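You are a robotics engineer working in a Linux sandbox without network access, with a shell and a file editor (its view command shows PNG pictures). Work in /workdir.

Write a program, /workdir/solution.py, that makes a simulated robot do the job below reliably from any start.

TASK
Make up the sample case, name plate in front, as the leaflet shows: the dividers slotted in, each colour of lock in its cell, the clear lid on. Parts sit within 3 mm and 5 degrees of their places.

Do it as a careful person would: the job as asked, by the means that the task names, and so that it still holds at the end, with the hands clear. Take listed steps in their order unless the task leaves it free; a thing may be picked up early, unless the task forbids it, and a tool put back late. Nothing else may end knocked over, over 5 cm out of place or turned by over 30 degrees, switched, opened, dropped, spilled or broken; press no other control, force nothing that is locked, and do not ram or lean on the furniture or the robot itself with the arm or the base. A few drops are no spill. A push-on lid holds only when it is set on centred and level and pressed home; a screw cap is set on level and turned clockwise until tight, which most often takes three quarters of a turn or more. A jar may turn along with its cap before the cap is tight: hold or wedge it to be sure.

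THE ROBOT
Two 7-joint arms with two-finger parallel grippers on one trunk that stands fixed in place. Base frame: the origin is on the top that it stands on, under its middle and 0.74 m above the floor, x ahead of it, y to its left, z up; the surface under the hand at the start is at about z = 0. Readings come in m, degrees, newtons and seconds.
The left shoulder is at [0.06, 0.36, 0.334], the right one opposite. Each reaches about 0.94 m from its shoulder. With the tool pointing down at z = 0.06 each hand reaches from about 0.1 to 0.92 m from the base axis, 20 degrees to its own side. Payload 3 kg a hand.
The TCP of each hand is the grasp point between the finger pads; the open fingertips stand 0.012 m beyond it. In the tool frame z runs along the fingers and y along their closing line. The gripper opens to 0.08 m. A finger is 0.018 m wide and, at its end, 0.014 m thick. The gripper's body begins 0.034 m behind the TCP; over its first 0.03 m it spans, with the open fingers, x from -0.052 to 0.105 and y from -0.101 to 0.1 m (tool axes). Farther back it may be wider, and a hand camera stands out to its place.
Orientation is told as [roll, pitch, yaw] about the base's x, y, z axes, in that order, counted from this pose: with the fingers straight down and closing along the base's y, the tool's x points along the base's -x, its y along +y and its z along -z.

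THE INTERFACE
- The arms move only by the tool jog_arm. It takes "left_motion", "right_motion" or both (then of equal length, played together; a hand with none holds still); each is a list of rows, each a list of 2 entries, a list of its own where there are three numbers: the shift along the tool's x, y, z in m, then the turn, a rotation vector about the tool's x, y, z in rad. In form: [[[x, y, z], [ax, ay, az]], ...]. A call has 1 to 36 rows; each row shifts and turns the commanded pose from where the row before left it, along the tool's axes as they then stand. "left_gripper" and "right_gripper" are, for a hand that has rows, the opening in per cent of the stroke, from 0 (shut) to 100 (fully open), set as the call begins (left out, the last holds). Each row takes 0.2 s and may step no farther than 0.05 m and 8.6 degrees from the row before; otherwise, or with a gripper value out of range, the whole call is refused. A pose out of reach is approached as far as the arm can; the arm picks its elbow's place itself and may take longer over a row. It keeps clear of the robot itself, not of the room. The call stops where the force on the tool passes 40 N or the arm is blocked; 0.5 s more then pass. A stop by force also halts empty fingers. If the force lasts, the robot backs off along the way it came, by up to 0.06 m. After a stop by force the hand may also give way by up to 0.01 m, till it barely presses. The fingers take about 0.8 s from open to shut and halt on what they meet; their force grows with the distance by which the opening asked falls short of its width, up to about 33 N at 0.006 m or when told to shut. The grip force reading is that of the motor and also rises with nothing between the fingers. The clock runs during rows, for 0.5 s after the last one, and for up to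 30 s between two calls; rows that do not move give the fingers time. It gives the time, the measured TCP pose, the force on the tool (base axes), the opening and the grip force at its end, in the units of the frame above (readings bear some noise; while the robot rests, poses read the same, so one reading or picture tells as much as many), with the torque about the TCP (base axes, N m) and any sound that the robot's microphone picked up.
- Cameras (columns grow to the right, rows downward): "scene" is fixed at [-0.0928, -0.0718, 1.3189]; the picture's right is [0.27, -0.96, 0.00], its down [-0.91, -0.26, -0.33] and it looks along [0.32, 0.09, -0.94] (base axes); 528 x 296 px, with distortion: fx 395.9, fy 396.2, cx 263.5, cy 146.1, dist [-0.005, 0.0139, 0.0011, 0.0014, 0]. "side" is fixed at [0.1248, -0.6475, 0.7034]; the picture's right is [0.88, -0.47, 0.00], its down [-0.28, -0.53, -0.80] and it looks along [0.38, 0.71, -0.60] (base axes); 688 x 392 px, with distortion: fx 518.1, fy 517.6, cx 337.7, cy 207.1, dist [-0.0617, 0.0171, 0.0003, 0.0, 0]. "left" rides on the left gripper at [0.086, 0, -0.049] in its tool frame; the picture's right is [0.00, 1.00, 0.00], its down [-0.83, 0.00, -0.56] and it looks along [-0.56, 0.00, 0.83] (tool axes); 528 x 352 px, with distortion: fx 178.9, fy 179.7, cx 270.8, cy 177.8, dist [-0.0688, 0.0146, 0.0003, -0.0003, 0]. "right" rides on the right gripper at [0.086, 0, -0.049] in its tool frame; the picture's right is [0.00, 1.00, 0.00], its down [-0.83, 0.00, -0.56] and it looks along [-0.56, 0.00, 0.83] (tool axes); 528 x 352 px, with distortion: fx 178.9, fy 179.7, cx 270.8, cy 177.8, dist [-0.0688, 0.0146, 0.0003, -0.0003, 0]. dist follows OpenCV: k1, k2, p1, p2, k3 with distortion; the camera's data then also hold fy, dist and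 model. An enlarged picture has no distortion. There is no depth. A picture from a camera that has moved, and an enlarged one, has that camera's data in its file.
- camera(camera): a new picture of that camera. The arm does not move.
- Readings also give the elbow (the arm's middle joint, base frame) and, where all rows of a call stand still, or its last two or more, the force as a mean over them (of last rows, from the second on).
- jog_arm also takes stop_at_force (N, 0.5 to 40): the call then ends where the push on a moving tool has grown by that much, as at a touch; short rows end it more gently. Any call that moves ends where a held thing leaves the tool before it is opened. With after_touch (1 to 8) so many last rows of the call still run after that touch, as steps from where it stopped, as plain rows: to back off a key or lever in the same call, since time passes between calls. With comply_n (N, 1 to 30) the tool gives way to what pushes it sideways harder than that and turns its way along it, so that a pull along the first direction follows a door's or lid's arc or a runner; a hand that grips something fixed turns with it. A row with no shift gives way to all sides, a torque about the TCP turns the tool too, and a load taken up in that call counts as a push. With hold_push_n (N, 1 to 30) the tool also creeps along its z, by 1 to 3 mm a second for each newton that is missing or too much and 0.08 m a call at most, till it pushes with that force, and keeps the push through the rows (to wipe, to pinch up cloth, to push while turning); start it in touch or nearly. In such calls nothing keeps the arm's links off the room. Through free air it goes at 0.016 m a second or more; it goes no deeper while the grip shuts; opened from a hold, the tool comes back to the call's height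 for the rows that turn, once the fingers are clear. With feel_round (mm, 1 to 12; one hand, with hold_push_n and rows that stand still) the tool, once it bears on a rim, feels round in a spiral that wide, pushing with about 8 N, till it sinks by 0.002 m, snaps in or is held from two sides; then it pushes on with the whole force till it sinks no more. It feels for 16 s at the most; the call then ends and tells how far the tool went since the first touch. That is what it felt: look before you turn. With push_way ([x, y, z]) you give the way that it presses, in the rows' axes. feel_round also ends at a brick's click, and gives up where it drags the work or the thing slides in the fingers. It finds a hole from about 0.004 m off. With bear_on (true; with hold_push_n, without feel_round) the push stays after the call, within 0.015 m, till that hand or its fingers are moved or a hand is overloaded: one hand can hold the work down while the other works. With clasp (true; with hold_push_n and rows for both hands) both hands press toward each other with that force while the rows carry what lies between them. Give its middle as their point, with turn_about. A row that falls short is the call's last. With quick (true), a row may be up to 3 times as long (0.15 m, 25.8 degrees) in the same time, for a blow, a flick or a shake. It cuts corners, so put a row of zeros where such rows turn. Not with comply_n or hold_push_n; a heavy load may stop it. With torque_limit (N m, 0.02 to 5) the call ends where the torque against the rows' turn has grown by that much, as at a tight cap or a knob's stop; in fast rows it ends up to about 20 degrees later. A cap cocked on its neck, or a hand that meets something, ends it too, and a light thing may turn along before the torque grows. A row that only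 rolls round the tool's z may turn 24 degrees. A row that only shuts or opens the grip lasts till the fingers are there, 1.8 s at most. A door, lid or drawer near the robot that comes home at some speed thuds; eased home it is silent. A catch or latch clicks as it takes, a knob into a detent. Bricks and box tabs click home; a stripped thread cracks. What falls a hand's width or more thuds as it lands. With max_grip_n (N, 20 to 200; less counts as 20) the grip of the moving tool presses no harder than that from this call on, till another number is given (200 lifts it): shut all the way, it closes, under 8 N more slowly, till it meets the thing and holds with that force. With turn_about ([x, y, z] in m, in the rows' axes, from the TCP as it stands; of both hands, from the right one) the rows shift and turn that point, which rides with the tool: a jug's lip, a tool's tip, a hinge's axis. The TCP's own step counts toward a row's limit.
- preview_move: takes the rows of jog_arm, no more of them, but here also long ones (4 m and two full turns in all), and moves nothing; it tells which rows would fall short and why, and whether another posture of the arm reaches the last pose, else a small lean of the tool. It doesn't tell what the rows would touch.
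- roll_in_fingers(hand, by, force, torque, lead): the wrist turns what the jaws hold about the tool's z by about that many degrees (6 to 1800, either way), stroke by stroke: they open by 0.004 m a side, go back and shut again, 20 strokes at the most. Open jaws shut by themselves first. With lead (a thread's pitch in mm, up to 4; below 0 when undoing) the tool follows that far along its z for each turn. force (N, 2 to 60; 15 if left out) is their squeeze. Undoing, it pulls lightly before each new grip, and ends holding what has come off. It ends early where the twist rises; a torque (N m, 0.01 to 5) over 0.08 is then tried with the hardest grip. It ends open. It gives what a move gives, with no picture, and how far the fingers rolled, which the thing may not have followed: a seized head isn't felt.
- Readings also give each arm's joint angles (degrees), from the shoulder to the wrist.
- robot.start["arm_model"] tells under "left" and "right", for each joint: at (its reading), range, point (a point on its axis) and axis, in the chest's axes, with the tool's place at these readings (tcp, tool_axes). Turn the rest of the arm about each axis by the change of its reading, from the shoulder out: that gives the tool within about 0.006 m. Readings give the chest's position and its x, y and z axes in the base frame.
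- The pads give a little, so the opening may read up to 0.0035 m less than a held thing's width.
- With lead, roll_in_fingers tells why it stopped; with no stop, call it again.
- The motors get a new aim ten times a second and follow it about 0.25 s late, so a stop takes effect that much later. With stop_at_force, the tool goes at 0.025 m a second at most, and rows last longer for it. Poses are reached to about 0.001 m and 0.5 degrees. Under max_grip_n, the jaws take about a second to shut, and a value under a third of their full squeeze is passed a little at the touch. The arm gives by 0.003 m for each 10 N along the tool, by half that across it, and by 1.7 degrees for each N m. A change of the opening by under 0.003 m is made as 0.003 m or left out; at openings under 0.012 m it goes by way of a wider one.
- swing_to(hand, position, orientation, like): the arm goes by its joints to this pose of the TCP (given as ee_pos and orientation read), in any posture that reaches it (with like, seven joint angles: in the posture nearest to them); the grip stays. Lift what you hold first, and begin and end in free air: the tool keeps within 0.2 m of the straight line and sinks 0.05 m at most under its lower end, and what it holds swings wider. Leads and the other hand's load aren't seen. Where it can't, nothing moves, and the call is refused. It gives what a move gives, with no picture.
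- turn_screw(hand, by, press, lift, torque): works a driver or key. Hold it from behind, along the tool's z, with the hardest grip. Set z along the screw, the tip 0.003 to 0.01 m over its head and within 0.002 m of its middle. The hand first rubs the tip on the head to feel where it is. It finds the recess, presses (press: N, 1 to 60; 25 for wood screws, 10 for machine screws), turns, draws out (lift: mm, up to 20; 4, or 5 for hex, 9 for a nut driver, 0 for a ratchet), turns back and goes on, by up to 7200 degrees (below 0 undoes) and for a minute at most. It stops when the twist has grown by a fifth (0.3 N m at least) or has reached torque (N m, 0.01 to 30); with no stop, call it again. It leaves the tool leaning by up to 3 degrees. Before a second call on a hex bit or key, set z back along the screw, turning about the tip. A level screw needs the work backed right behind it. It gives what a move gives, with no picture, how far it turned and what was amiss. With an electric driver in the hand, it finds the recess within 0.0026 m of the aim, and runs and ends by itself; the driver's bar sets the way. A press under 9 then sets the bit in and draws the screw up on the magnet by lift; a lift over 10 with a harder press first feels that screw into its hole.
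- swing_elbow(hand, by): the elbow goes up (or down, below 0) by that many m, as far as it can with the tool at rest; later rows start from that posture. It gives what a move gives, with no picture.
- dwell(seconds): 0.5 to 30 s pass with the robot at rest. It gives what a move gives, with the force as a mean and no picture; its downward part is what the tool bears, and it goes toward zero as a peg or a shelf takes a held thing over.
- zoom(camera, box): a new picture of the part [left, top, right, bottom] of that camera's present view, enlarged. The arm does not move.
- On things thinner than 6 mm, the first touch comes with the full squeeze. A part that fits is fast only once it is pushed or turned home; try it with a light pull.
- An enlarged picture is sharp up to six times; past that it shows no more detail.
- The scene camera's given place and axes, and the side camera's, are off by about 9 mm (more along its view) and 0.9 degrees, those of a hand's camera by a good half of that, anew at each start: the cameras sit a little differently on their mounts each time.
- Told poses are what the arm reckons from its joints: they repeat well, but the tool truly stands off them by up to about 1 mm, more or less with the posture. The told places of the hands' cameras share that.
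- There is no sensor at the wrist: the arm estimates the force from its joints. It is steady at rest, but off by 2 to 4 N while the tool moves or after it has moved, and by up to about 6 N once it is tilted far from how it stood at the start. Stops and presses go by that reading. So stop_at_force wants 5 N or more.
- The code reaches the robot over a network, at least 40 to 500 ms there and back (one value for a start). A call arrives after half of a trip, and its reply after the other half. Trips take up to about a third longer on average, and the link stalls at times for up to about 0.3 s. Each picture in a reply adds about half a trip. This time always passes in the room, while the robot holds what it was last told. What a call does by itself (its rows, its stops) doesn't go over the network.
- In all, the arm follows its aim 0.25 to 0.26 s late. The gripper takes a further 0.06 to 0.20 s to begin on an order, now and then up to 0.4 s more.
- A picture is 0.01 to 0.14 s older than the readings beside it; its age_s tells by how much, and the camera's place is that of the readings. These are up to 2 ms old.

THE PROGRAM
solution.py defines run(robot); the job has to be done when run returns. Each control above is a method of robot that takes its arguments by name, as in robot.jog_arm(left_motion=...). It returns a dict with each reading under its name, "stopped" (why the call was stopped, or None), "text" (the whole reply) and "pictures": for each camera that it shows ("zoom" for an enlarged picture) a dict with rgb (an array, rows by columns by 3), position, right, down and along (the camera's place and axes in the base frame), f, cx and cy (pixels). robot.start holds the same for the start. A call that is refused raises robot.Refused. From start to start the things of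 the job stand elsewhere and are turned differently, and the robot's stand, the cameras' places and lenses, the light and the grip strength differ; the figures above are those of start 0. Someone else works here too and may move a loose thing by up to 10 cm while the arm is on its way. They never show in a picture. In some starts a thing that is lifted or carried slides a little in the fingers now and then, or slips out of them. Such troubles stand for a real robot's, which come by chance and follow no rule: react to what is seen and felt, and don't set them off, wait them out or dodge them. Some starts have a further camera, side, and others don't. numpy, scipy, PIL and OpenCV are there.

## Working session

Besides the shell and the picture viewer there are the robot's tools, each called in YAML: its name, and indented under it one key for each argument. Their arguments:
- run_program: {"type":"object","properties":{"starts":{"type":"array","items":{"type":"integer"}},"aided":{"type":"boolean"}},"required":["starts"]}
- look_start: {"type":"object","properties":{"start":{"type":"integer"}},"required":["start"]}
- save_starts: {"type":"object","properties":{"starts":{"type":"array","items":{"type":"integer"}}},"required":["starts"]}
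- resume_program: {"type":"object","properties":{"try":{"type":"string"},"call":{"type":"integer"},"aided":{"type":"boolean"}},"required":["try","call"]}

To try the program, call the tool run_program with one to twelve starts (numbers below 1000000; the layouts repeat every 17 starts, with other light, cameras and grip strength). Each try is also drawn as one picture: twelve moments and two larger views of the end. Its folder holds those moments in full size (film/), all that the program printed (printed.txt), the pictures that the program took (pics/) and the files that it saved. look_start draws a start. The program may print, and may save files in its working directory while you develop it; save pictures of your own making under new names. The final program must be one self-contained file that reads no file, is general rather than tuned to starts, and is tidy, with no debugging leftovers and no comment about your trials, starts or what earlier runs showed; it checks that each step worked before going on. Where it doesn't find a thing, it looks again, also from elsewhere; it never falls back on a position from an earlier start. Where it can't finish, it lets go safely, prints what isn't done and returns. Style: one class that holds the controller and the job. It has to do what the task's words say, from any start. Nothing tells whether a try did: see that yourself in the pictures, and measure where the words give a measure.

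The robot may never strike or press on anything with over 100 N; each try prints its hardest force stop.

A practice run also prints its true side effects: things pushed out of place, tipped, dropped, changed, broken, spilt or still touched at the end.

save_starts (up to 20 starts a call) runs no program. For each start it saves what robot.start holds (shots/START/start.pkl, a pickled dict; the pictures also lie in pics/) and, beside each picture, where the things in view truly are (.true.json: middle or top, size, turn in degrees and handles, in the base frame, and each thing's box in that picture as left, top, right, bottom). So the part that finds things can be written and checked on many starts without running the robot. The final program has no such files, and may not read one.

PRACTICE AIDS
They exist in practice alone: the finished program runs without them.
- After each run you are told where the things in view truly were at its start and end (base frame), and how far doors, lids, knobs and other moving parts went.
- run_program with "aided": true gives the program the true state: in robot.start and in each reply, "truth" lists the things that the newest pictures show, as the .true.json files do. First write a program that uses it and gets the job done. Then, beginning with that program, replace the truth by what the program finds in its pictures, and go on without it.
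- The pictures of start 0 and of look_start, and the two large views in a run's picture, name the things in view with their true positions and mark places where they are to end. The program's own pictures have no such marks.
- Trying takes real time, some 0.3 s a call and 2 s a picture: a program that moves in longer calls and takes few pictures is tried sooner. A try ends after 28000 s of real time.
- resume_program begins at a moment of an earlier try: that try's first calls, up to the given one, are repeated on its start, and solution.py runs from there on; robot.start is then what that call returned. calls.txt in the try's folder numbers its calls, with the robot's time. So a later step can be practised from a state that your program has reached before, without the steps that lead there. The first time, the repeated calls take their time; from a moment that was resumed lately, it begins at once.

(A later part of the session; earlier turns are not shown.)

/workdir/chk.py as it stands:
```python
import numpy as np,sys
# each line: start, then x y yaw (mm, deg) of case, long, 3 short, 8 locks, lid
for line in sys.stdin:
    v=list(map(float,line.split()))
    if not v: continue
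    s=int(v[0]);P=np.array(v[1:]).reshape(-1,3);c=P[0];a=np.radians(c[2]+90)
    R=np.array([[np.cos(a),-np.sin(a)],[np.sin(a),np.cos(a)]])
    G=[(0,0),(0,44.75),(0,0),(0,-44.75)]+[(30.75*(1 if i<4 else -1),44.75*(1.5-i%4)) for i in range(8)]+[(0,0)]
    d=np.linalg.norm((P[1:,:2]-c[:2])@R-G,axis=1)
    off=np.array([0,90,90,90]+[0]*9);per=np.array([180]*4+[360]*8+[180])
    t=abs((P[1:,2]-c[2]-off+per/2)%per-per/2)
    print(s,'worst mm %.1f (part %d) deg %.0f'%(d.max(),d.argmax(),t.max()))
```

run_program:
  starts: [172,173,174,175,176,177,178,179,180,181,182,183]

```text
start 172: the program ran to its end; ended at 862 s after 428 calls; force stops 0; side effects: none; picture: runs/078_start172/film.png
truly, at the start (base frame, m): sample case middle [0.273, -0.037, 0.019], turned -85.0 degrees; long divider middle [0.474, 0.185, 0.017], turned -107.0 degrees; short divider middle [0.382, 0.213, 0.017], turned -107.0 degrees; short divider middle [0.413, 0.204, 0.017], turned -107.0 degrees; short divider middle [0.443, 0.195, 0.017], turned -107.0 degrees; red sample lock middle [0.496, -0.006, 0.009], turned 97.0 degrees; orange sample lock middle [0.344, -0.192, 0.009], turned -128.0 degrees; yellow sample lock middle [0.494, -0.136, 0.009], turned -95.0 degrees; green sample lock middle [0.402, 0.042, 0.009], turned -84.0 degrees; blue sample lock middle [0.43, -0.079, 0.009], turned -61.0 degrees; purple sample lock middle [0.418, -0.17, 0.009], turned -58.0 degrees; white sample lock middle [0.409, -0.017, 0.009], turned -92.0 degrees; black sample lock middle [0.489, 0.064, 0.009], turned -93.0 degrees; clear case lid middle [0.223, 0.205, 0.012], turned -94.0 degrees; sample leaflet middle [0.648, 0.113, 0.133], turned -90.0 degrees; large spring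 middle [0.43, -0.283, 0.021], turned -90.0 degrees
truly, at the end (base frame, m): sample case middle [0.274, -0.038, 0.019], turned -85.0 degrees; long divider middle [0.274, -0.038, 0.018], turned -85.0 degrees; short divider middle [0.27, 0.007, 0.018], turned -175.0 degrees; short divider middle [0.274, -0.038, 0.018], turned -175.0 degrees; short divider middle [0.278, -0.082, 0.018], turned -175.0 degrees; red sample lock middle [0.299, 0.031, 0.015], turned -85.0 degrees; orange sample lock middle [0.303, -0.014, 0.015], turned -86.0 degrees; yellow sample lock middle [0.306, -0.057, 0.015], turned -85.0 degrees; green sample lock middle [0.31, -0.102, 0.015], turned -86.0 degrees; blue sample lock middle [0.237, 0.027, 0.015], turned -85.0 degrees; purple sample lock middle [0.242, -0.017, 0.015], turned -85.0 degrees; white sample lock middle [0.245, -0.063, 0.015], turned -85.0 degrees; black sample lock middle [0.249, -0.107, 0.015], turned -85.0 degrees; clear case lid middle [0.275, -0.037, 0.042], turned -85.0 degrees; large spring middle [0.43, -0.467, 0.021], turned -90.0 degrees; large plunger middle [0.49, -0.511, 0.023], turned -90.0 degrees
The case is made up.

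start 173: the program ran to its end; ended at 1054 s after 419 calls; force stops 0; side effects: none; picture: runs/078_start173/film.png
truly, at the start (base frame, m): sample case middle [0.27, -0.037, 0.019], turned -84.0 degrees; long divider middle [0.49, 0.22, 0.017], turned -91.0 degrees; short divider middle [0.394, 0.222, 0.017], turned -91.0 degrees; short divider middle [0.426, 0.221, 0.017], turned -91.0 degrees; short divider middle [0.458, 0.22, 0.017], turned -91.0 degrees; red sample lock middle [0.493, -0.023, 0.009], turned -93.0 degrees; orange sample lock middle [0.405, -0.075, 0.009], turned -97.0 degrees; yellow sample lock middle [0.489, -0.19, 0.009], turned 21.0 degrees; green sample lock middle [0.407, 0.05, 0.009], turned -63.0 degrees; blue sample lock middle [0.385, -0.183, 0.009], turned -51.0 degrees; purple sample lock middle [0.493, -0.116, 0.009], turned -75.0 degrees; white sample lock middle [0.412, -0.014, 0.009], turned -77.0 degrees; black sample lock middle [0.485, 0.061, 0.009], turned -69.0 degrees; clear case lid middle [0.287, 0.189, 0.012], turned -86.0 degrees; lock leaflet middle [0.639, -0.42, 0.133], turned -90.0 degrees; sample leaflet middle [0.641, 0.076, 0.133], turned -90.0 degrees
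truly, at the end (base frame, m): sample case middle [0.272, -0.036, 0.019], turned -84.0 degrees; long divider middle [0.272, -0.036, 0.018], turned -84.0 degrees; short divider middle [0.268, 0.008, 0.018], turned -174.0 degrees; short divider middle [0.272, -0.036, 0.018], turned -174.0 degrees; short divider middle [0.277, -0.081, 0.018], turned -174.0 degrees; red sample lock middle [0.296, 0.034, 0.015], turned -84.0 degrees; orange sample lock middle [0.3, -0.011, 0.015], turned -84.0 degrees; yellow sample lock middle [0.305, -0.055, 0.015], turned -84.0 degrees; green sample lock middle [0.309, -0.1, 0.015], turned -85.0 degrees; blue sample lock middle [0.233, 0.028, 0.015], turned -84.0 degrees; purple sample lock middle [0.238, -0.017, 0.015], turned -84.0 degrees; white sample lock middle [0.244, -0.062, 0.015], turned -84.0 degrees; black sample lock middle [0.247, -0.106, 0.015], turned -84.0 degrees; clear case lid middle [0.273, -0.036, 0.042], turned -84.0 degrees; large spring middle [0.43, -0.467, 0.021], turned -90.0 degrees; large plunger middle [0.49, -0.511, 0.023], turned -90.0 degrees
The case is made up.

start 174: the program ran to its end; ended at 1071 s after 540 calls; force stops 0; side effects: none; picture: runs/078_start174/film.png
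truly, at the start (base frame, m): sample case middle [0.222, -0.012, 0.019], turned 103.0 degrees; long divider middle [0.446, 0.246, 0.017], turned -96.0 degrees; short divider middle [0.35, 0.256, 0.017], turned -96.0 degrees; short divider middle [0.382, 0.253, 0.017], turned -96.0 degrees; short divider middle [0.414, 0.249, 0.017], turned -96.0 degrees; red sample lock middle [0.445, 0.024, 0.009], turned -99.0 degrees; orange sample lock middle [0.379, -0.025, 0.009], turned -92.0 degrees; yellow sample lock middle [0.373, -0.163, 0.009], turned -88.0 degrees; green sample lock middle [0.383, 0.138, 0.009], turned -110.0 degrees; blue sample lock middle [0.274, -0.162, 0.009], turned -64.0 degrees; purple sample lock middle [0.384, -0.074, 0.009], turned -97.0 degrees; white sample lock middle [0.355, 0.065, 0.009], turned -104.0 degrees; black sample lock middle [0.45, 0.107, 0.009], turned -84.0 degrees; clear case lid middle [0.24, 0.259, 0.012], turned -93.0 degrees; large spring middle [0.38, -0.233, 0.021], turned -90.0 degrees; large spring middle [0.38, -0.279, 0.021], turned -90.0 degrees
truly, at the end (base frame, m): sample case middle [0.218, -0.013, 0.019], turned -91.0 degrees; long divider middle [0.219, -0.013, 0.018], turned -91.0 degrees; short divider middle [0.22, 0.031, 0.018], turned 179.0 degrees; short divider middle [0.219, -0.013, 0.018], turned 179.0 degrees; short divider middle [0.218, -0.058, 0.018], turned 179.0 degrees; red sample lock middle [0.25, 0.055, 0.015], turned -91.0 degrees; orange sample lock middle [0.249, 0.009, 0.015], turned -91.0 degrees; yellow sample lock middle [0.249, -0.036, 0.015], turned -91.0 degrees; green sample lock middle [0.248, -0.08, 0.015], turned -91.0 degrees; blue sample lock middle [0.19, 0.054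, 0.015], turned -90.0 degrees; purple sample lock middle [0.188, 0.009, 0.015], turned -91.0 degrees; white sample lock middle [0.188, -0.035, 0.015], turned -90.0 degrees; black sample lock middle [0.187, -0.08, 0.015], turned -90.0 degrees; clear case lid middle [0.219, -0.013, 0.042], turned -91.0 degrees; large plunger middle [0.44, -0.461, 0.023], turned -90.0 degrees; return spring middle [0.41, -0.675, 0.023], turned -90.0 degrees
The case is made up.

start 175: the program ran to its end; ended at 855 s after 432 calls; force stops 0; side effects: none; picture: runs/078_start175/film.png
truly, at the start (base frame, m): sample case middle [0.265, -0.131, 0.019], turned -77.0 degrees; long divider middle [0.493, 0.192, 0.017], turned -82.0 degrees; short divider middle [0.398, 0.178, 0.017], turned -82.0 degrees; short divider middle [0.43, 0.183, 0.017], turned -82.0 degrees; short divider middle [0.462, 0.187, 0.017], turned -82.0 degrees; red sample lock middle [0.472, 0.07, 0.009], turned -90.0 degrees; orange sample lock middle [0.424, -0.116, 0.009], turned -94.0 degrees; yellow sample lock middle [0.503, -0.191, 0.009], turned -87.0 degrees; green sample lock middle [0.408, 0.056, 0.009], turned -87.0 degrees; blue sample lock middle [0.423, -0.199, 0.009], turned -59.0 degrees; purple sample lock middle [0.502, -0.084, 0.009], turned -91.0 degrees; white sample lock middle [0.431, -0.019, 0.009], turned -77.0 degrees; black sample lock middle [0.503, -0.005, 0.009], turned -96.0 degrees; clear case lid middle [0.258, 0.135, 0.012], turned -118.0 degrees; large spring middle [0.43, -0.333, 0.021], turned -90.0 degrees; large spring middle [0.43, -0.379, 0.021], turned -90.0 degrees
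truly, at the end (base frame, m): sample case middle [0.265, -0.131, 0.019], turned -77.0 degrees; long divider middle [0.266, -0.131, 0.018], turned -77.0 degrees; short divider middle [0.255, -0.087, 0.018], turned 13.0 degrees; short divider middle [0.265, -0.131, 0.018], turned 13.0 degrees; short divider middle [0.276, -0.174, 0.018], turned 13.0 degrees; red sample lock middle [0.28, -0.058, 0.015], turned -77.0 degrees; orange sample lock middle [0.29, -0.102, 0.015], turned -77.0 degrees; yellow sample lock middle [0.301, -0.146, 0.015], turned -77.0 degrees; green sample lock middle [0.312, -0.19, 0.015], turned -77.0 degrees; blue sample lock middle [0.22, -0.073, 0.015], turned -77.0 degrees; purple sample lock middle [0.23, -0.116, 0.015], turned -77.0 degrees; white sample lock middle [0.24, -0.16, 0.015], turned -78.0 degrees; black sample lock middle [0.25, -0.204, 0.015], turned -77.0 degrees; clear case lid middle [0.267, -0.131, 0.042], turned -77.0 degrees; large spring middle [0.43, -0.517, 0.021], turned -90.0 degrees; large spring middle [0.43, -0.471, 0.021], turned -90.0 degrees
The case is made up.

start 176: the program ran to its end; ended at 958 s after 438 calls; force stops 0; side effects: none; picture: runs/078_start176/film.png
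truly, at the start (base frame, m): sample case middle [0.267, -0.062, 0.019], turned -114.0 degrees; long divider middle [0.476, 0.21, 0.017], turned -104.0 degrees; short divider middle [0.383, 0.232, 0.017], turned -104.0 degrees; short divider middle [0.414, 0.225, 0.017], turned -104.0 degrees; short divider middle [0.445, 0.217, 0.017], turned -104.0 degrees; red sample lock middle [0.496, -0.012, 0.009], turned -90.0 degrees; orange sample lock middle [0.428, -0.075, 0.009], turned -92.0 degrees; yellow sample lock middle [0.497, -0.199, 0.009], turned -121.0 degrees; green sample lock middle [0.386, 0.093, 0.009], turned -95.0 degrees; blue sample lock middle [0.415, -0.136, 0.009], turned -64.0 degrees; purple sample lock middle [0.503, -0.071, 0.009], turned -103.0 degrees; white sample lock middle [0.416, -0.009, 0.009], turned -85.0 degrees; black sample lock middle [0.485, 0.042, 0.009], turned -94.0 degrees; clear case lid middle [0.224, 0.2, 0.012], turned -123.0 degrees; sample leaflet middle [0.642, 0.061, 0.133], turned -90.0 degrees; large spring middle [0.43, -0.283, 0.021], turned -90.0 degrees
truly, at the end (base frame, m): sample case middle [0.267, -0.063, 0.019], turned -114.0 degrees; long divider middle [0.268, -0.063, 0.018], turned -114.0 degrees; short divider middle [0.286, -0.021, 0.018], turned 156.0 degrees; short divider middle [0.268, -0.063, 0.018], turned 156.0 degrees; short divider middle [0.25, -0.104, 0.018], turned 156.0 degrees; red sample lock middle [0.324, -0.013, 0.015], turned -115.0 degrees; orange sample lock middle [0.304, -0.054, 0.015], turned -113.0 degrees; yellow sample lock middle [0.286, -0.096, 0.015], turned -114.0 degrees; green sample lock middle [0.268, -0.137, 0.015], turned -114.0 degrees; blue sample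 lock middle [0.266, 0.011, 0.015], turned -114.0 degrees; purple sample lock middle [0.249, -0.029, 0.015], turned -115.0 degrees; white sample lock middle [0.23, -0.071, 0.015], turned -113.0 degrees; black sample lock middle [0.212, -0.112, 0.015], turned -115.0 degrees; clear case lid middle [0.268, -0.063, 0.042], turned -114.0 degrees; large spring middle [0.43, -0.467, 0.021], turned -90.0 degrees; large plunger middle [0.49, -0.511, 0.023], turned -90.0 degrees
The case is made up.

start 177: the program ran to its end; ended at 843 s after 424 calls; force stops 0; side effects: none; picture: runs/078_start177/film.png
truly, at the start (base frame, m): sample case middle [0.284, -0.032, 0.019], turned -81.0 degrees; long divider middle [0.485, 0.288, 0.017], turned -91.0 degrees; short divider middle [0.389, 0.29, 0.017], turned -91.0 degrees; short divider middle [0.421, 0.289, 0.017], turned -91.0 degrees; short divider middle [0.453, 0.289, 0.017], turned -91.0 degrees; red sample lock middle [0.505, 0.037, 0.009], turned -89.0 degrees; orange sample lock middle [0.424, -0.037, 0.009], turned -121.0 degrees; yellow sample lock middle [0.503, -0.121, 0.009], turned -95.0 degrees; green sample lock middle [0.429, 0.154, 0.009], turned 15.0 degrees; blue sample lock middle [0.414, -0.135, 0.009], turned 88.0 degrees; purple sample lock middle [0.501, -0.019, 0.009], turned -80.0 degrees; white sample lock middle [0.413, 0.035, 0.009], turned -94.0 degrees; black sample lock middle [0.496, 0.12, 0.009], turned -93.0 degrees; clear case lid middle [0.253, 0.209, 0.012], turned -53.0 degrees; sample leaflet middle [0.645, 0.126, 0.133], turned -91.0 degrees; lock leaflet middle [0.639, -0.37, 0.133], turned -90.0 degrees
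truly, at the end (base frame, m): sample case middle [0.284, -0.032, 0.019], turned -81.0 degrees; long divider middle [0.285, -0.032, 0.018], turned -81.0 degrees; short divider middle [0.278, 0.012, 0.018], turned -171.0 degrees; short divider middle [0.285, -0.032, 0.018], turned -171.0 degrees; short divider middle [0.292, -0.076, 0.018], turned -171.0 degrees; red sample lock middle [0.305, 0.039, 0.015], turned -83.0 degrees; orange sample lock middle [0.311, -0.005, 0.015], turned -82.0 degrees; yellow sample lock middle [0.318, -0.049, 0.015], turned -82.0 degrees; green sample lock middle [0.326, -0.093, 0.015], turned -81.0 degrees; blue sample lock middle [0.244, 0.03, 0.015], turned -81.0 degrees; purple sample lock middle [0.251, -0.014, 0.015], turned -81.0 degrees; white sample lock middle [0.258, -0.058, 0.015], turned -81.0 degrees; black sample lock middle [0.264, -0.102, 0.015], turned -82.0 degrees; clear case lid middle [0.286, -0.031, 0.042], turned -81.0 degrees; large plunger middle [0.49, -0.461, 0.023], turned -90.0 degrees; orange cloth middle [0.269, 0.595, 0.018], its own corners [[0.174, 0.629, 0.001], [0.233, 0.503, 0.002], [0.39, 0.522, 0.001], [0.318, 0.684, 0.001]], 35% lying open
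lay in the purple lock: it slipped out of the fingers
The case is made up.

start 178: the program ran to its end; ended at 1093 s after 498 calls; force stops 0; side effects: none; picture: runs/078_start178/film.png
truly, at the start (base frame, m): sample case middle [0.28, 0.01, 0.019], turned -111.0 degrees; long divider middle [0.498, 0.272, 0.017], turned -82.0 degrees; short divider middle [0.403, 0.258, 0.017], turned -82.0 degrees; short divider middle [0.435, 0.262, 0.017], turned -82.0 degrees; short divider middle [0.467, 0.267, 0.017], turned -82.0 degrees; red sample lock middle [0.503, 0.083, 0.009], turned -84.0 degrees; orange sample lock middle [0.423, 0.028, 0.009], turned -80.0 degrees; yellow sample lock middle [0.487, -0.1, 0.009], turned -71.0 degrees; green sample lock middle [0.424, 0.155, 0.009], turned -99.0 degrees; blue sample lock middle [0.456, -0.044, 0.009], turned -93.0 degrees; purple sample lock middle [0.495, 0.026, 0.009], turned -96.0 degrees; white sample lock middle [0.429, 0.083, 0.009], turned -82.0 degrees; black sample lock middle [0.503, 0.145, 0.009], turned -96.0 degrees; clear case lid middle [0.301, 0.314, 0.012], turned -91.0 degrees; lock leaflet middle [0.639, -0.32, 0.133], turned -90.0 degrees; large plunger middle [0.49, -0.273, 0.023], turned -90.0 degrees
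truly, at the end (base frame, m): sample case middle [0.28, 0.011, 0.019], turned -111.0 degrees; long divider middle [0.28, 0.011, 0.018], turned -111.0 degrees; short divider middle [0.296, 0.053, 0.018], turned 159.0 degrees; short divider middle [0.28, 0.011, 0.018], turned 159.0 degrees; short divider middle [0.264, -0.031, 0.018], turned 159.0 degrees; red sample lock middle [0.333, 0.063, 0.015], turned -111.0 degrees; orange sample lock middle [0.317, 0.022, 0.015], turned -111.0 degrees; yellow sample lock middle [0.301, -0.02, 0.015], turned -112.0 degrees; green sample lock middle [0.285, -0.063, 0.015], turned -111.0 degrees; blue sample lock middle [0.275, 0.084, 0.015], turned -111.0 degrees; purple sample lock middle [0.26, 0.043, 0.015], turned -111.0 degrees; white sample lock middle [0.244, 0.001, 0.015], turned -110.0 degrees; black sample lock middle [0.227, -0.04, 0.015], turned -111.0 degrees; clear case lid middle [0.281, 0.011, 0.042], turned -111.0 degrees; return spring middle [0.46, -0.625, 0.023], turned -90.0 degrees; return spring middle [0.46, -0.69, 0.023], turned -90.0 degrees
The case is made up.

start 179: the program ran to its end; ended at 1103 s after 585 calls; force stops 1, the hardest at 40 N; side effects: none; picture: runs/078_start179/film.png
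truly, at the start (base frame, m): sample case middle [0.226, 0.009, 0.019], turned -85.0 degrees; long divider middle [0.459, 0.283, 0.017], turned -95.0 degrees; short divider middle [0.364, 0.292, 0.017], turned -95.0 degrees; short divider middle [0.396, 0.289, 0.017], turned -95.0 degrees; short divider middle [0.428, 0.286, 0.017], turned -95.0 degrees; red sample lock middle [0.444, 0.038, 0.009], turned -82.0 degrees; orange sample lock middle [0.308, -0.132, 0.009], turned -77.0 degrees; yellow sample lock middle [0.385, -0.032, 0.009], turned -74.0 degrees; green sample lock middle [0.38, 0.116, 0.009], turned -82.0 degrees; blue sample lock middle [0.418, -0.111, 0.009], turned -71.0 degrees; purple sample lock middle [0.453, -0.029, 0.009], turned -93.0 degrees; white sample lock middle [0.352, 0.046, 0.009], turned -97.0 degrees; black sample lock middle [0.39, 0.188, 0.009], turned -99.0 degrees; clear case lid middle [0.22, 0.251, 0.012], turned -108.0 degrees; divider holder middle [0.412, 0.288, 0.007], turned -95.0 degrees; sample leaflet middle [0.595, 0.103, 0.133], turned -89.0 degrees
truly, at the end (base frame, m): sample case middle [0.226, 0.01, 0.019], turned -85.0 degrees; long divider middle [0.227, 0.01, 0.018], turned -85.0 degrees; short divider middle [0.223, 0.054, 0.018], turned -175.0 degrees; short divider middle [0.227, 0.01, 0.018], turned -175.0 degrees; short divider middle [0.23, -0.035, 0.018], turned -175.0 degrees; red sample lock middle [0.252, 0.078, 0.015], turned -84.0 degrees; orange sample lock middle [0.255, 0.034, 0.015], turned -86.0 degrees; yellow sample lock middle [0.259, -0.011, 0.015], turned -85.0 degrees; green sample lock middle [0.262, -0.056, 0.015], turned -85.0 degrees; blue sample lock middle [0.191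, 0.075, 0.015], turned -85.0 degrees; purple sample lock middle [0.195, 0.029, 0.015], turned -86.0 degrees; white sample lock middle [0.198, -0.015, 0.015], turned -85.0 degrees; black sample lock middle [0.2, -0.06, 0.015], turned -86.0 degrees; clear case lid middle [0.226, 0.01, 0.042], turned -85.0 degrees; large plunger middle [0.44, -0.461, 0.023], turned -90.0 degrees; return spring middle [0.41, -0.675, 0.023], turned -90.0 degrees
lay in the white lock: the lock is not where it was
put the lid on: the right hand does not get there
The case is made up.

start 180: the program ran to its end; ended at 914 s after 440 calls; force stops 0; side effects: none; picture: runs/078_start180/film.png
truly, at the start (base frame, m): sample case middle [0.236, -0.065, 0.019], turned -103.0 degrees; long divider middle [0.375, 0.194, 0.017], turned -107.0 degrees; short divider middle [0.283, 0.223, 0.017], turned -107.0 degrees; short divider middle [0.314, 0.213, 0.017], turned -107.0 degrees; short divider middle [0.345, 0.204, 0.017], turned -107.0 degrees; red sample lock middle [0.442, -0.021, 0.009], turned -81.0 degrees; orange sample lock middle [0.386, -0.07, 0.009], turned -92.0 degrees; yellow sample lock middle [0.488, -0.177, 0.009], turned -85.0 degrees; green sample lock middle [0.301, 0.102, 0.009], turned -103.0 degrees; blue sample lock middle [0.381, -0.191, 0.009], turned -101.0 degrees; purple sample lock middle [0.451, -0.119, 0.009], turned -96.0 degrees; white sample lock middle [0.371, 0.012, 0.009], turned -82.0 degrees; black sample lock middle [0.446, 0.089, 0.009], turned -85.0 degrees; clear case lid middle [0.122, 0.178, 0.012], turned -114.0 degrees; sample leaflet middle [0.591, 0.069, 0.133], turned -89.0 degrees; lock leaflet middle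 [0.589, -0.42, 0.133], turned -90.0 degrees
truly, at the end (base frame, m): sample case middle [0.236, -0.065, 0.019], turned -103.0 degrees; long divider middle [0.236, -0.065, 0.018], turned -103.0 degrees; short divider middle [0.246, -0.022, 0.018], turned 167.0 degrees; short divider middle [0.237, -0.065, 0.018], turned 167.0 degrees; short divider middle [0.227, -0.109, 0.018], turned -13.0 degrees; red sample lock middle [0.281, -0.006, 0.015], turned -103.0 degrees; orange sample lock middle [0.271, -0.049, 0.015], turned -104.0 degrees; yellow sample lock middle [0.263, -0.095, 0.015], turned -102.0 degrees; green sample lock middle [0.251, -0.137, 0.015], turned -102.0 degrees; blue sample lock middle [0.221, 0.007, 0.015], turned -103.0 degrees; purple sample lock middle [0.211, -0.037, 0.015], turned -102.0 degrees; white sample lock middle [0.202, -0.079, 0.015], turned -102.0 degrees; black sample lock middle [0.191, -0.124, 0.015], turned -103.0 degrees; clear case lid middle [0.236, -0.065, 0.042], turned -103.0 degrees; large plunger middle [0.44, -0.511, 0.023], turned -90.0 degrees; large spring middle [0.38, -0.467, 0.021], turned -90.0 degrees
The case is made up.

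start 181: the program ran to its end; ended at 1010 s after 440 calls; force stops 0; side effects: none; picture: runs/078_start181/film.png
truly, at the start (base frame, m): sample case middle [0.283, -0.036, 0.019], turned -89.0 degrees; long divider middle [0.457, 0.275, 0.017], turned -113.0 degrees; short divider middle [0.369, 0.312, 0.017], turned -113.0 degrees; short divider middle [0.398, 0.3, 0.017], turned -113.0 degrees; short divider middle [0.428, 0.287, 0.017], turned -113.0 degrees; red sample lock middle [0.501, 0.03, 0.009], turned -89.0 degrees; orange sample lock middle [0.401, -0.019, 0.009], turned -94.0 degrees; yellow sample lock middle [0.503, -0.091, 0.009], turned -87.0 degrees; green sample lock middle [0.432, 0.124, 0.009], turned -69.0 degrees; blue sample lock middle [0.413, -0.118, 0.009], turned 144.0 degrees; purple sample lock middle [0.498, -0.149, 0.009], turned -92.0 degrees; white sample lock middle [0.432, 0.059, 0.009], turned -107.0 degrees; black sample lock middle [0.503, 0.095, 0.009], turned -96.0 degrees; clear case lid middle [0.225, 0.221, 0.012], turned -95.0 degrees; lock leaflet middle [0.639, -0.37, 0.133], turned -90.0 degrees; divider holder middle [0.413, 0.293, 0.007], turned -113.0 degrees
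truly, at the end (base frame, m): sample case middle [0.284, -0.036, 0.019], turned -89.0 degrees; long divider middle [0.284, -0.036, 0.018], turned -89.0 degrees; short divider middle [0.283, 0.01, 0.018], turned -179.0 degrees; short divider middle [0.284, -0.036, 0.018], turned -179.0 degrees; short divider middle [0.284, -0.08, 0.018], turned -179.0 degrees; red sample lock middle [0.313, 0.032, 0.015], turned -89.0 degrees; orange sample lock middle [0.313, -0.012, 0.015], turned -89.0 degrees; yellow sample lock middle [0.316, -0.057, 0.015], turned -89.0 degrees; green sample lock middle [0.316, -0.101, 0.015], turned -89.0 degrees; blue sample lock middle [0.252, 0.031, 0.015], turned -89.0 degrees; purple sample lock middle [0.253, -0.013, 0.015], turned -89.0 degrees; white sample lock middle [0.253, -0.059, 0.015], turned -89.0 degrees; black sample lock middle [0.253, -0.103, 0.015], turned -89.0 degrees; clear case lid middle [0.285, -0.035, 0.042], turned -89.0 degrees; large plunger middle [0.49, -0.461, 0.023], turned -90.0 degrees; orange cloth middle [0.269, 0.595, 0.018], its own corners [[0.174, 0.629, 0.001], [0.233, 0.503, 0.002], [0.39, 0.522, 0.001], [0.318, 0.684, 0.001]], 35% lying open
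The case is made up.

start 182: the program ran to its end; ended at 1156 s after 564 calls; force stops 0; side effects: none; picture: runs/078_start182/film.png
truly, at the start (base frame, m): sample case middle [0.268, -0.05, 0.019], turned -79.0 degrees; long divider middle [0.492, 0.188, 0.017], turned -89.0 degrees; short divider middle [0.396, 0.185, 0.017], turned -89.0 degrees; short divider middle [0.428, 0.186, 0.017], turned -89.0 degrees; short divider middle [0.46, 0.187, 0.017], turned -89.0 degrees; red sample lock middle [0.504, -0.02, 0.009], turned -86.0 degrees; orange sample lock middle [0.367, -0.204, 0.009], turned -99.0 degrees; yellow sample lock middle [0.428, -0.074, 0.009], turned -74.0 degrees; green sample lock middle [0.397, 0.087, 0.009], turned -102.0 degrees; blue sample lock middle [0.446, -0.148, 0.009], turned -107.0 degrees; purple sample lock middle [0.502, -0.073, 0.009], turned -92.0 degrees; white sample lock middle [0.429, 0.012, 0.009], turned -93.0 degrees; black sample lock middle [0.502, 0.066, 0.009], turned -90.0 degrees; clear case lid middle [0.284, 0.227, 0.012], turned -81.0 degrees; sample leaflet middle [0.642, 0.071, 0.133], turned -90.0 degrees; divider holder middle [0.444, 0.187, 0.007], turned -89.0 degrees
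truly, at the end (base frame, m): sample case middle [0.269, -0.051, 0.019], turned -79.0 degrees; long divider middle [0.269, -0.051, 0.018], turned -79.0 degrees; short divider middle [0.261, -0.006, 0.018], turned -169.0 degrees; short divider middle [0.269, -0.051, 0.018], turned -169.0 degrees; short divider middle [0.278, -0.095, 0.018], turned -169.0 degrees; red sample lock middle [0.287, 0.021, 0.015], turned -79.0 degrees; orange sample lock middle [0.295, -0.023, 0.015], turned -78.0 degrees; yellow sample lock middle [0.303, -0.067, 0.015], turned -79.0 degrees; green sample lock middle [0.312, -0.111, 0.015], turned -80.0 degrees; blue sample lock middle [0.227, 0.01, 0.015], turned -79.0 degrees; purple sample lock middle [0.234, -0.035, 0.015], turned -79.0 degrees; white sample lock middle [0.243, -0.079, 0.015], turned -80.0 degrees; black sample lock middle [0.251, -0.123, 0.015], turned -79.0 degrees; clear case lid middle [0.27, -0.05, 0.042], turned -79.0 degrees; large spring middle [0.43, -0.467, 0.021], turned -90.0 degrees; large plunger middle [0.49, -0.511, 0.023], turned -90.0 degrees
lay in the yellow lock: it slipped out of the fingers
The case is made up.

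start 183: the program ran to its end; ended at 1181 s after 507 calls; force stops 0; side effects: none; picture: runs/078_start183/film.png
truly, at the start (base frame, m): sample case middle [0.271, 0.014, 0.019], turned -105.0 degrees; long divider middle [0.492, 0.288, 0.017], turned -89.0 degrees; short divider middle [0.396, 0.287, 0.017], turned -89.0 degrees; short divider middle [0.428, 0.287, 0.017], turned -89.0 degrees; short divider middle [0.46, 0.288, 0.017], turned -89.0 degrees; red sample lock middle [0.503, 0.083, 0.009], turned -84.0 degrees; orange sample lock middle [0.427, 0.017, 0.009], turned -98.0 degrees; yellow sample lock middle [0.415, -0.1, 0.009], turned -121.0 degrees; green sample lock middle [0.435, 0.156, 0.009], turned 93.0 degrees; blue sample lock middle [0.461, -0.04, 0.009], turned -84.0 degrees; purple sample lock middle [0.496, 0.024, 0.009], turned -89.0 degrees; white sample lock middle [0.436, 0.107, 0.009], turned -87.0 degrees; black sample lock middle [0.502, 0.138, 0.009], turned -98.0 degrees; clear case lid middle [0.239, 0.315, 0.012], turned -52.0 degrees; lock leaflet middle [0.639, -0.32, 0.133], turned -90.0 degrees; divider holder middle [0.444, 0.287, 0.007], turned -89.0 degrees
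truly, at the end (base frame, m): sample case middle [0.271, 0.015, 0.019], turned -105.0 degrees; long divider middle [0.272, 0.014, 0.018], turned -105.0 degrees; short divider middle [0.283, 0.058, 0.018], turned 165.0 degrees; short divider middle [0.272, 0.014, 0.018], turned 165.0 degrees; short divider middle [0.26, -0.029, 0.018], turned 166.0 degrees; red sample lock middle [0.319, 0.071, 0.015], turned -106.0 degrees; orange sample lock middle [0.307, 0.027, 0.015], turned -105.0 degrees; yellow sample lock middle [0.296, -0.016, 0.015], turned -105.0 degrees; green sample lock middle [0.284, -0.058, 0.015], turned -104.0 degrees; blue sample lock middle [0.26, 0.087, 0.015], turned -105.0 degrees; purple sample lock middle [0.247, 0.043, 0.015], turned -105.0 degrees; white sample lock middle [0.236, 0.001, 0.015], turned -105.0 degrees; black sample lock middle [0.224, -0.042, 0.015], turned -104.0 degrees; clear case lid middle [0.272, 0.015, 0.042], turned -105.0 degrees; return spring middle [0.46, -0.625, 0.023], turned -90.0 degrees; return spring middle [0.46, -0.69, 0.023], turned -90.0 degrees
lay in the green lock: the lock is not where it was
The case is made up.
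```

```bash
cd /workdir && cat > r078.txt <<'E'
172 274 -38 -85 274 -38 -85 270 7 -175 274 -38 -175 278 -82 -175 299 31 -85 303 -14 -86 306 -57 -85 310 -102 -86 237 27 -85 242 -17 -85 245 -63 -85 249 -107 -85 275 -37 -85
173 272 -36 -84 272 -36 -84 268 8 -174 272 -36 -174 277 -81 -174 296 34 -84 300 -11 -84 305 -55 -84 309 -100 -85 233 28 -84 238 -17 -84 244 -62 -84 247 -106 -84 273 -36 -84
174 218 -13 -91 219 -13 -91 220 31 179 219 -13 179 218 -58 179 250 55 -91 249 9 -91 249 -36 -91 248 -80 -91 190 54 -90 188 9 -91 188 -35 -90 187 -80 -90 219 -13 -91
175 265 -131 -77 266 -131 -77 255 -87 13 265 -131 13 276 -174 13 280 -58 -77 290 -102 -77 301 -146 -77 312 -190 -77 220 -73 -77 230 -116 -77 240 -160 -78 250 -204 -77 267 -131 -77
176 267 -63 -114 268 -63 -114 286 -21 156 268 -63 156 250 -104 156 324 -13 -115 304 -54 -113 286 -96 -114 268 -137 -114 266 11 -114 249 -29 -115 230 -71 -113 212 -112 -115 268 -63 -114
177 284 -32 -81 285 -32 -81 278 12 -171 285 -32 -171 292 -76 -171 305 39 -83 311 -5 -82 318 -49 -82 326 -93 -81 244 30 -81 251 -14 -81 258 -58 -81 264 -102 -82 286 -31 -81
178 280 11 -111 280 11 -111 296 53 159 280 11 159 264 -31 159 333 63 -111 317 22 -111 301 -20 -112 285 -63 -111 275 84 -111 260 43 -111 244 1 -110 227 -40 -111 281 11 -111
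179 226 10 -85 227 10 -85 223 54 -175 227 10 -175 230 -35 -175 252 78 -84 255 34 -86 259 -11 -85 262 -56 -85 191 75 -85 195 29 -86 198 -15 -85 200 -60 -86 226 10 -85
180 236 -65 -103 236 -65 -103 246 -22 167 237 -65 167 227 -109 -13 281 -6 -103 271 -49 -104 263 -95 -102 251 -137 -102 221 7 -103 211 -37 -102 202 -79 -102 191 -124 -103 236 -65 -103
181 284 -36 -89 284 -36 -89 283 10 -179 284 -36 -179 284 -80 -179 313 32 -89 313 -12 -89 316 -57 -89 316 -101 -89 252 31 -89 253 -13 -89 253 -59 -89 253 -103 -89 285 -35 -89
182 269 -51 -79 269 -51 -79 261 -6 -169 269 -51 -169 278 -95 -169 287 21 -79 295 -23 -78 303 -67 -79 312 -111 -80 227 10 -79 234 -35 -79 243 -79 -80 251 -123 -79 270 -50 -79
183 271 15 -105 272 14 -105 283 58 165 272 14 165 260 -29 166 319 71 -106 307 27 -105 296 -16 -105 284 -58 -104 260 87 -105 247 43 -105 236 1 -105 224 -42 -104 272 15 -105
E
python3 chk.py < r078.txt; cmp solution.py cand_078.py && echo same; tail -75 runs/078_start179/calls.txt | tr '\n' ';'
```

```text
172 worst mm 1.5 (part 9) deg 1
173 worst mm 1.5 (part 8) deg 1
174 worst mm 1.7 (part 8) deg 1
175 worst mm 2.0 (part 7) deg 1
176 worst mm 2.0 (part 4) deg 1
177 worst mm 2.2 (part 12) deg 2
178 worst mm 1.2 (part 5) deg 1
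179 worst mm 2.0 (part 4) deg 1
180 worst mm 2.4 (part 6) deg 1
181 worst mm 1.7 (part 5) deg 0
182 worst mm 1.4 (part 12) deg 1
183 worst mm 1.8 (part 6) deg 1
same
511 969.0 s zoom;512 971.3 s jog_arm;513 971.4 s zoom;514 971.6 s zoom;515 974.0 s jog_arm;516 974.0 s zoom;517 974.3 s zoom;518 978.0 s jog_arm;519 978.1 s zoom;520 987.3 s jog_arm;521 988.5 s jog_arm;522 991.1 s jog_arm;523 992.4 s jog_arm;524 995.2 s jog_arm;525 996.4 s jog_arm;526 997.4 s jog_arm;527 999.6 s jog_arm;528 1007.2 s jog_arm;529 1007.2 s zoom;530 1010.5 s jog_arm;531 1011.3 s jog_arm;532 1012.1 s jog_arm;533 1012.9 s jog_arm;534 1017.7 s jog_arm;535 1018.5 s swing_to;536 1023.3 s jog_arm;537 1023.4 s zoom;538 1023.6 s zoom;539 1025.8 s jog_arm;540 1025.9 s zoom;541 1026.2 s zoom;542 1028.4 s jog_arm;543 1028.5 s zoom;544 1028.7 s zoom;545 1031.0 s jog_arm;546 1031.0 s zoom;547 1031.3 s zoom;548 1034.2 s jog_arm;549 1034.3 s zoom;550 1034.5 s zoom;551 1036.8 s jog_arm;552 1036.8 s zoom;553 1037.1 s zoom;554 1039.4 s jog_arm;555 1039.5 s zoom;556 1039.7 s zoom;557 1042.0 s jog_arm;558 1042.0 s zoom;559 1042.3 s zoom;560 1045.7 s jog_arm;561 1045.8 s zoom;562 1055.0 s jog_arm;563 1056.1 s jog_arm;564 1056.2 s zoom;565 1057.5 s jog_arm;566 1058.7 s jog_arm;567 1061.2 s jog_arm;568 1063.6 s jog_arm;569 1067.0 s jog_arm;570 1070.4 s jog_arm;571 1070.5 s zoom;572 1070.7 s zoom;573 1073.0 s jog_arm;574 1075.8 s jog_arm;575 1076.9 s jog_arm;576 1078.1 s jog_arm;577 1080.1 s jog_arm;578 1082.7 s jog_arm;579 1084.1 s jog_arm;580 1092.3 s jog_arm;581 1093.5 s jog_arm;582 1093.5 s zoom;583 1098.5 s jog_arm;584 1099.7 s swing_to;585 1102.6 s swing_to;
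```

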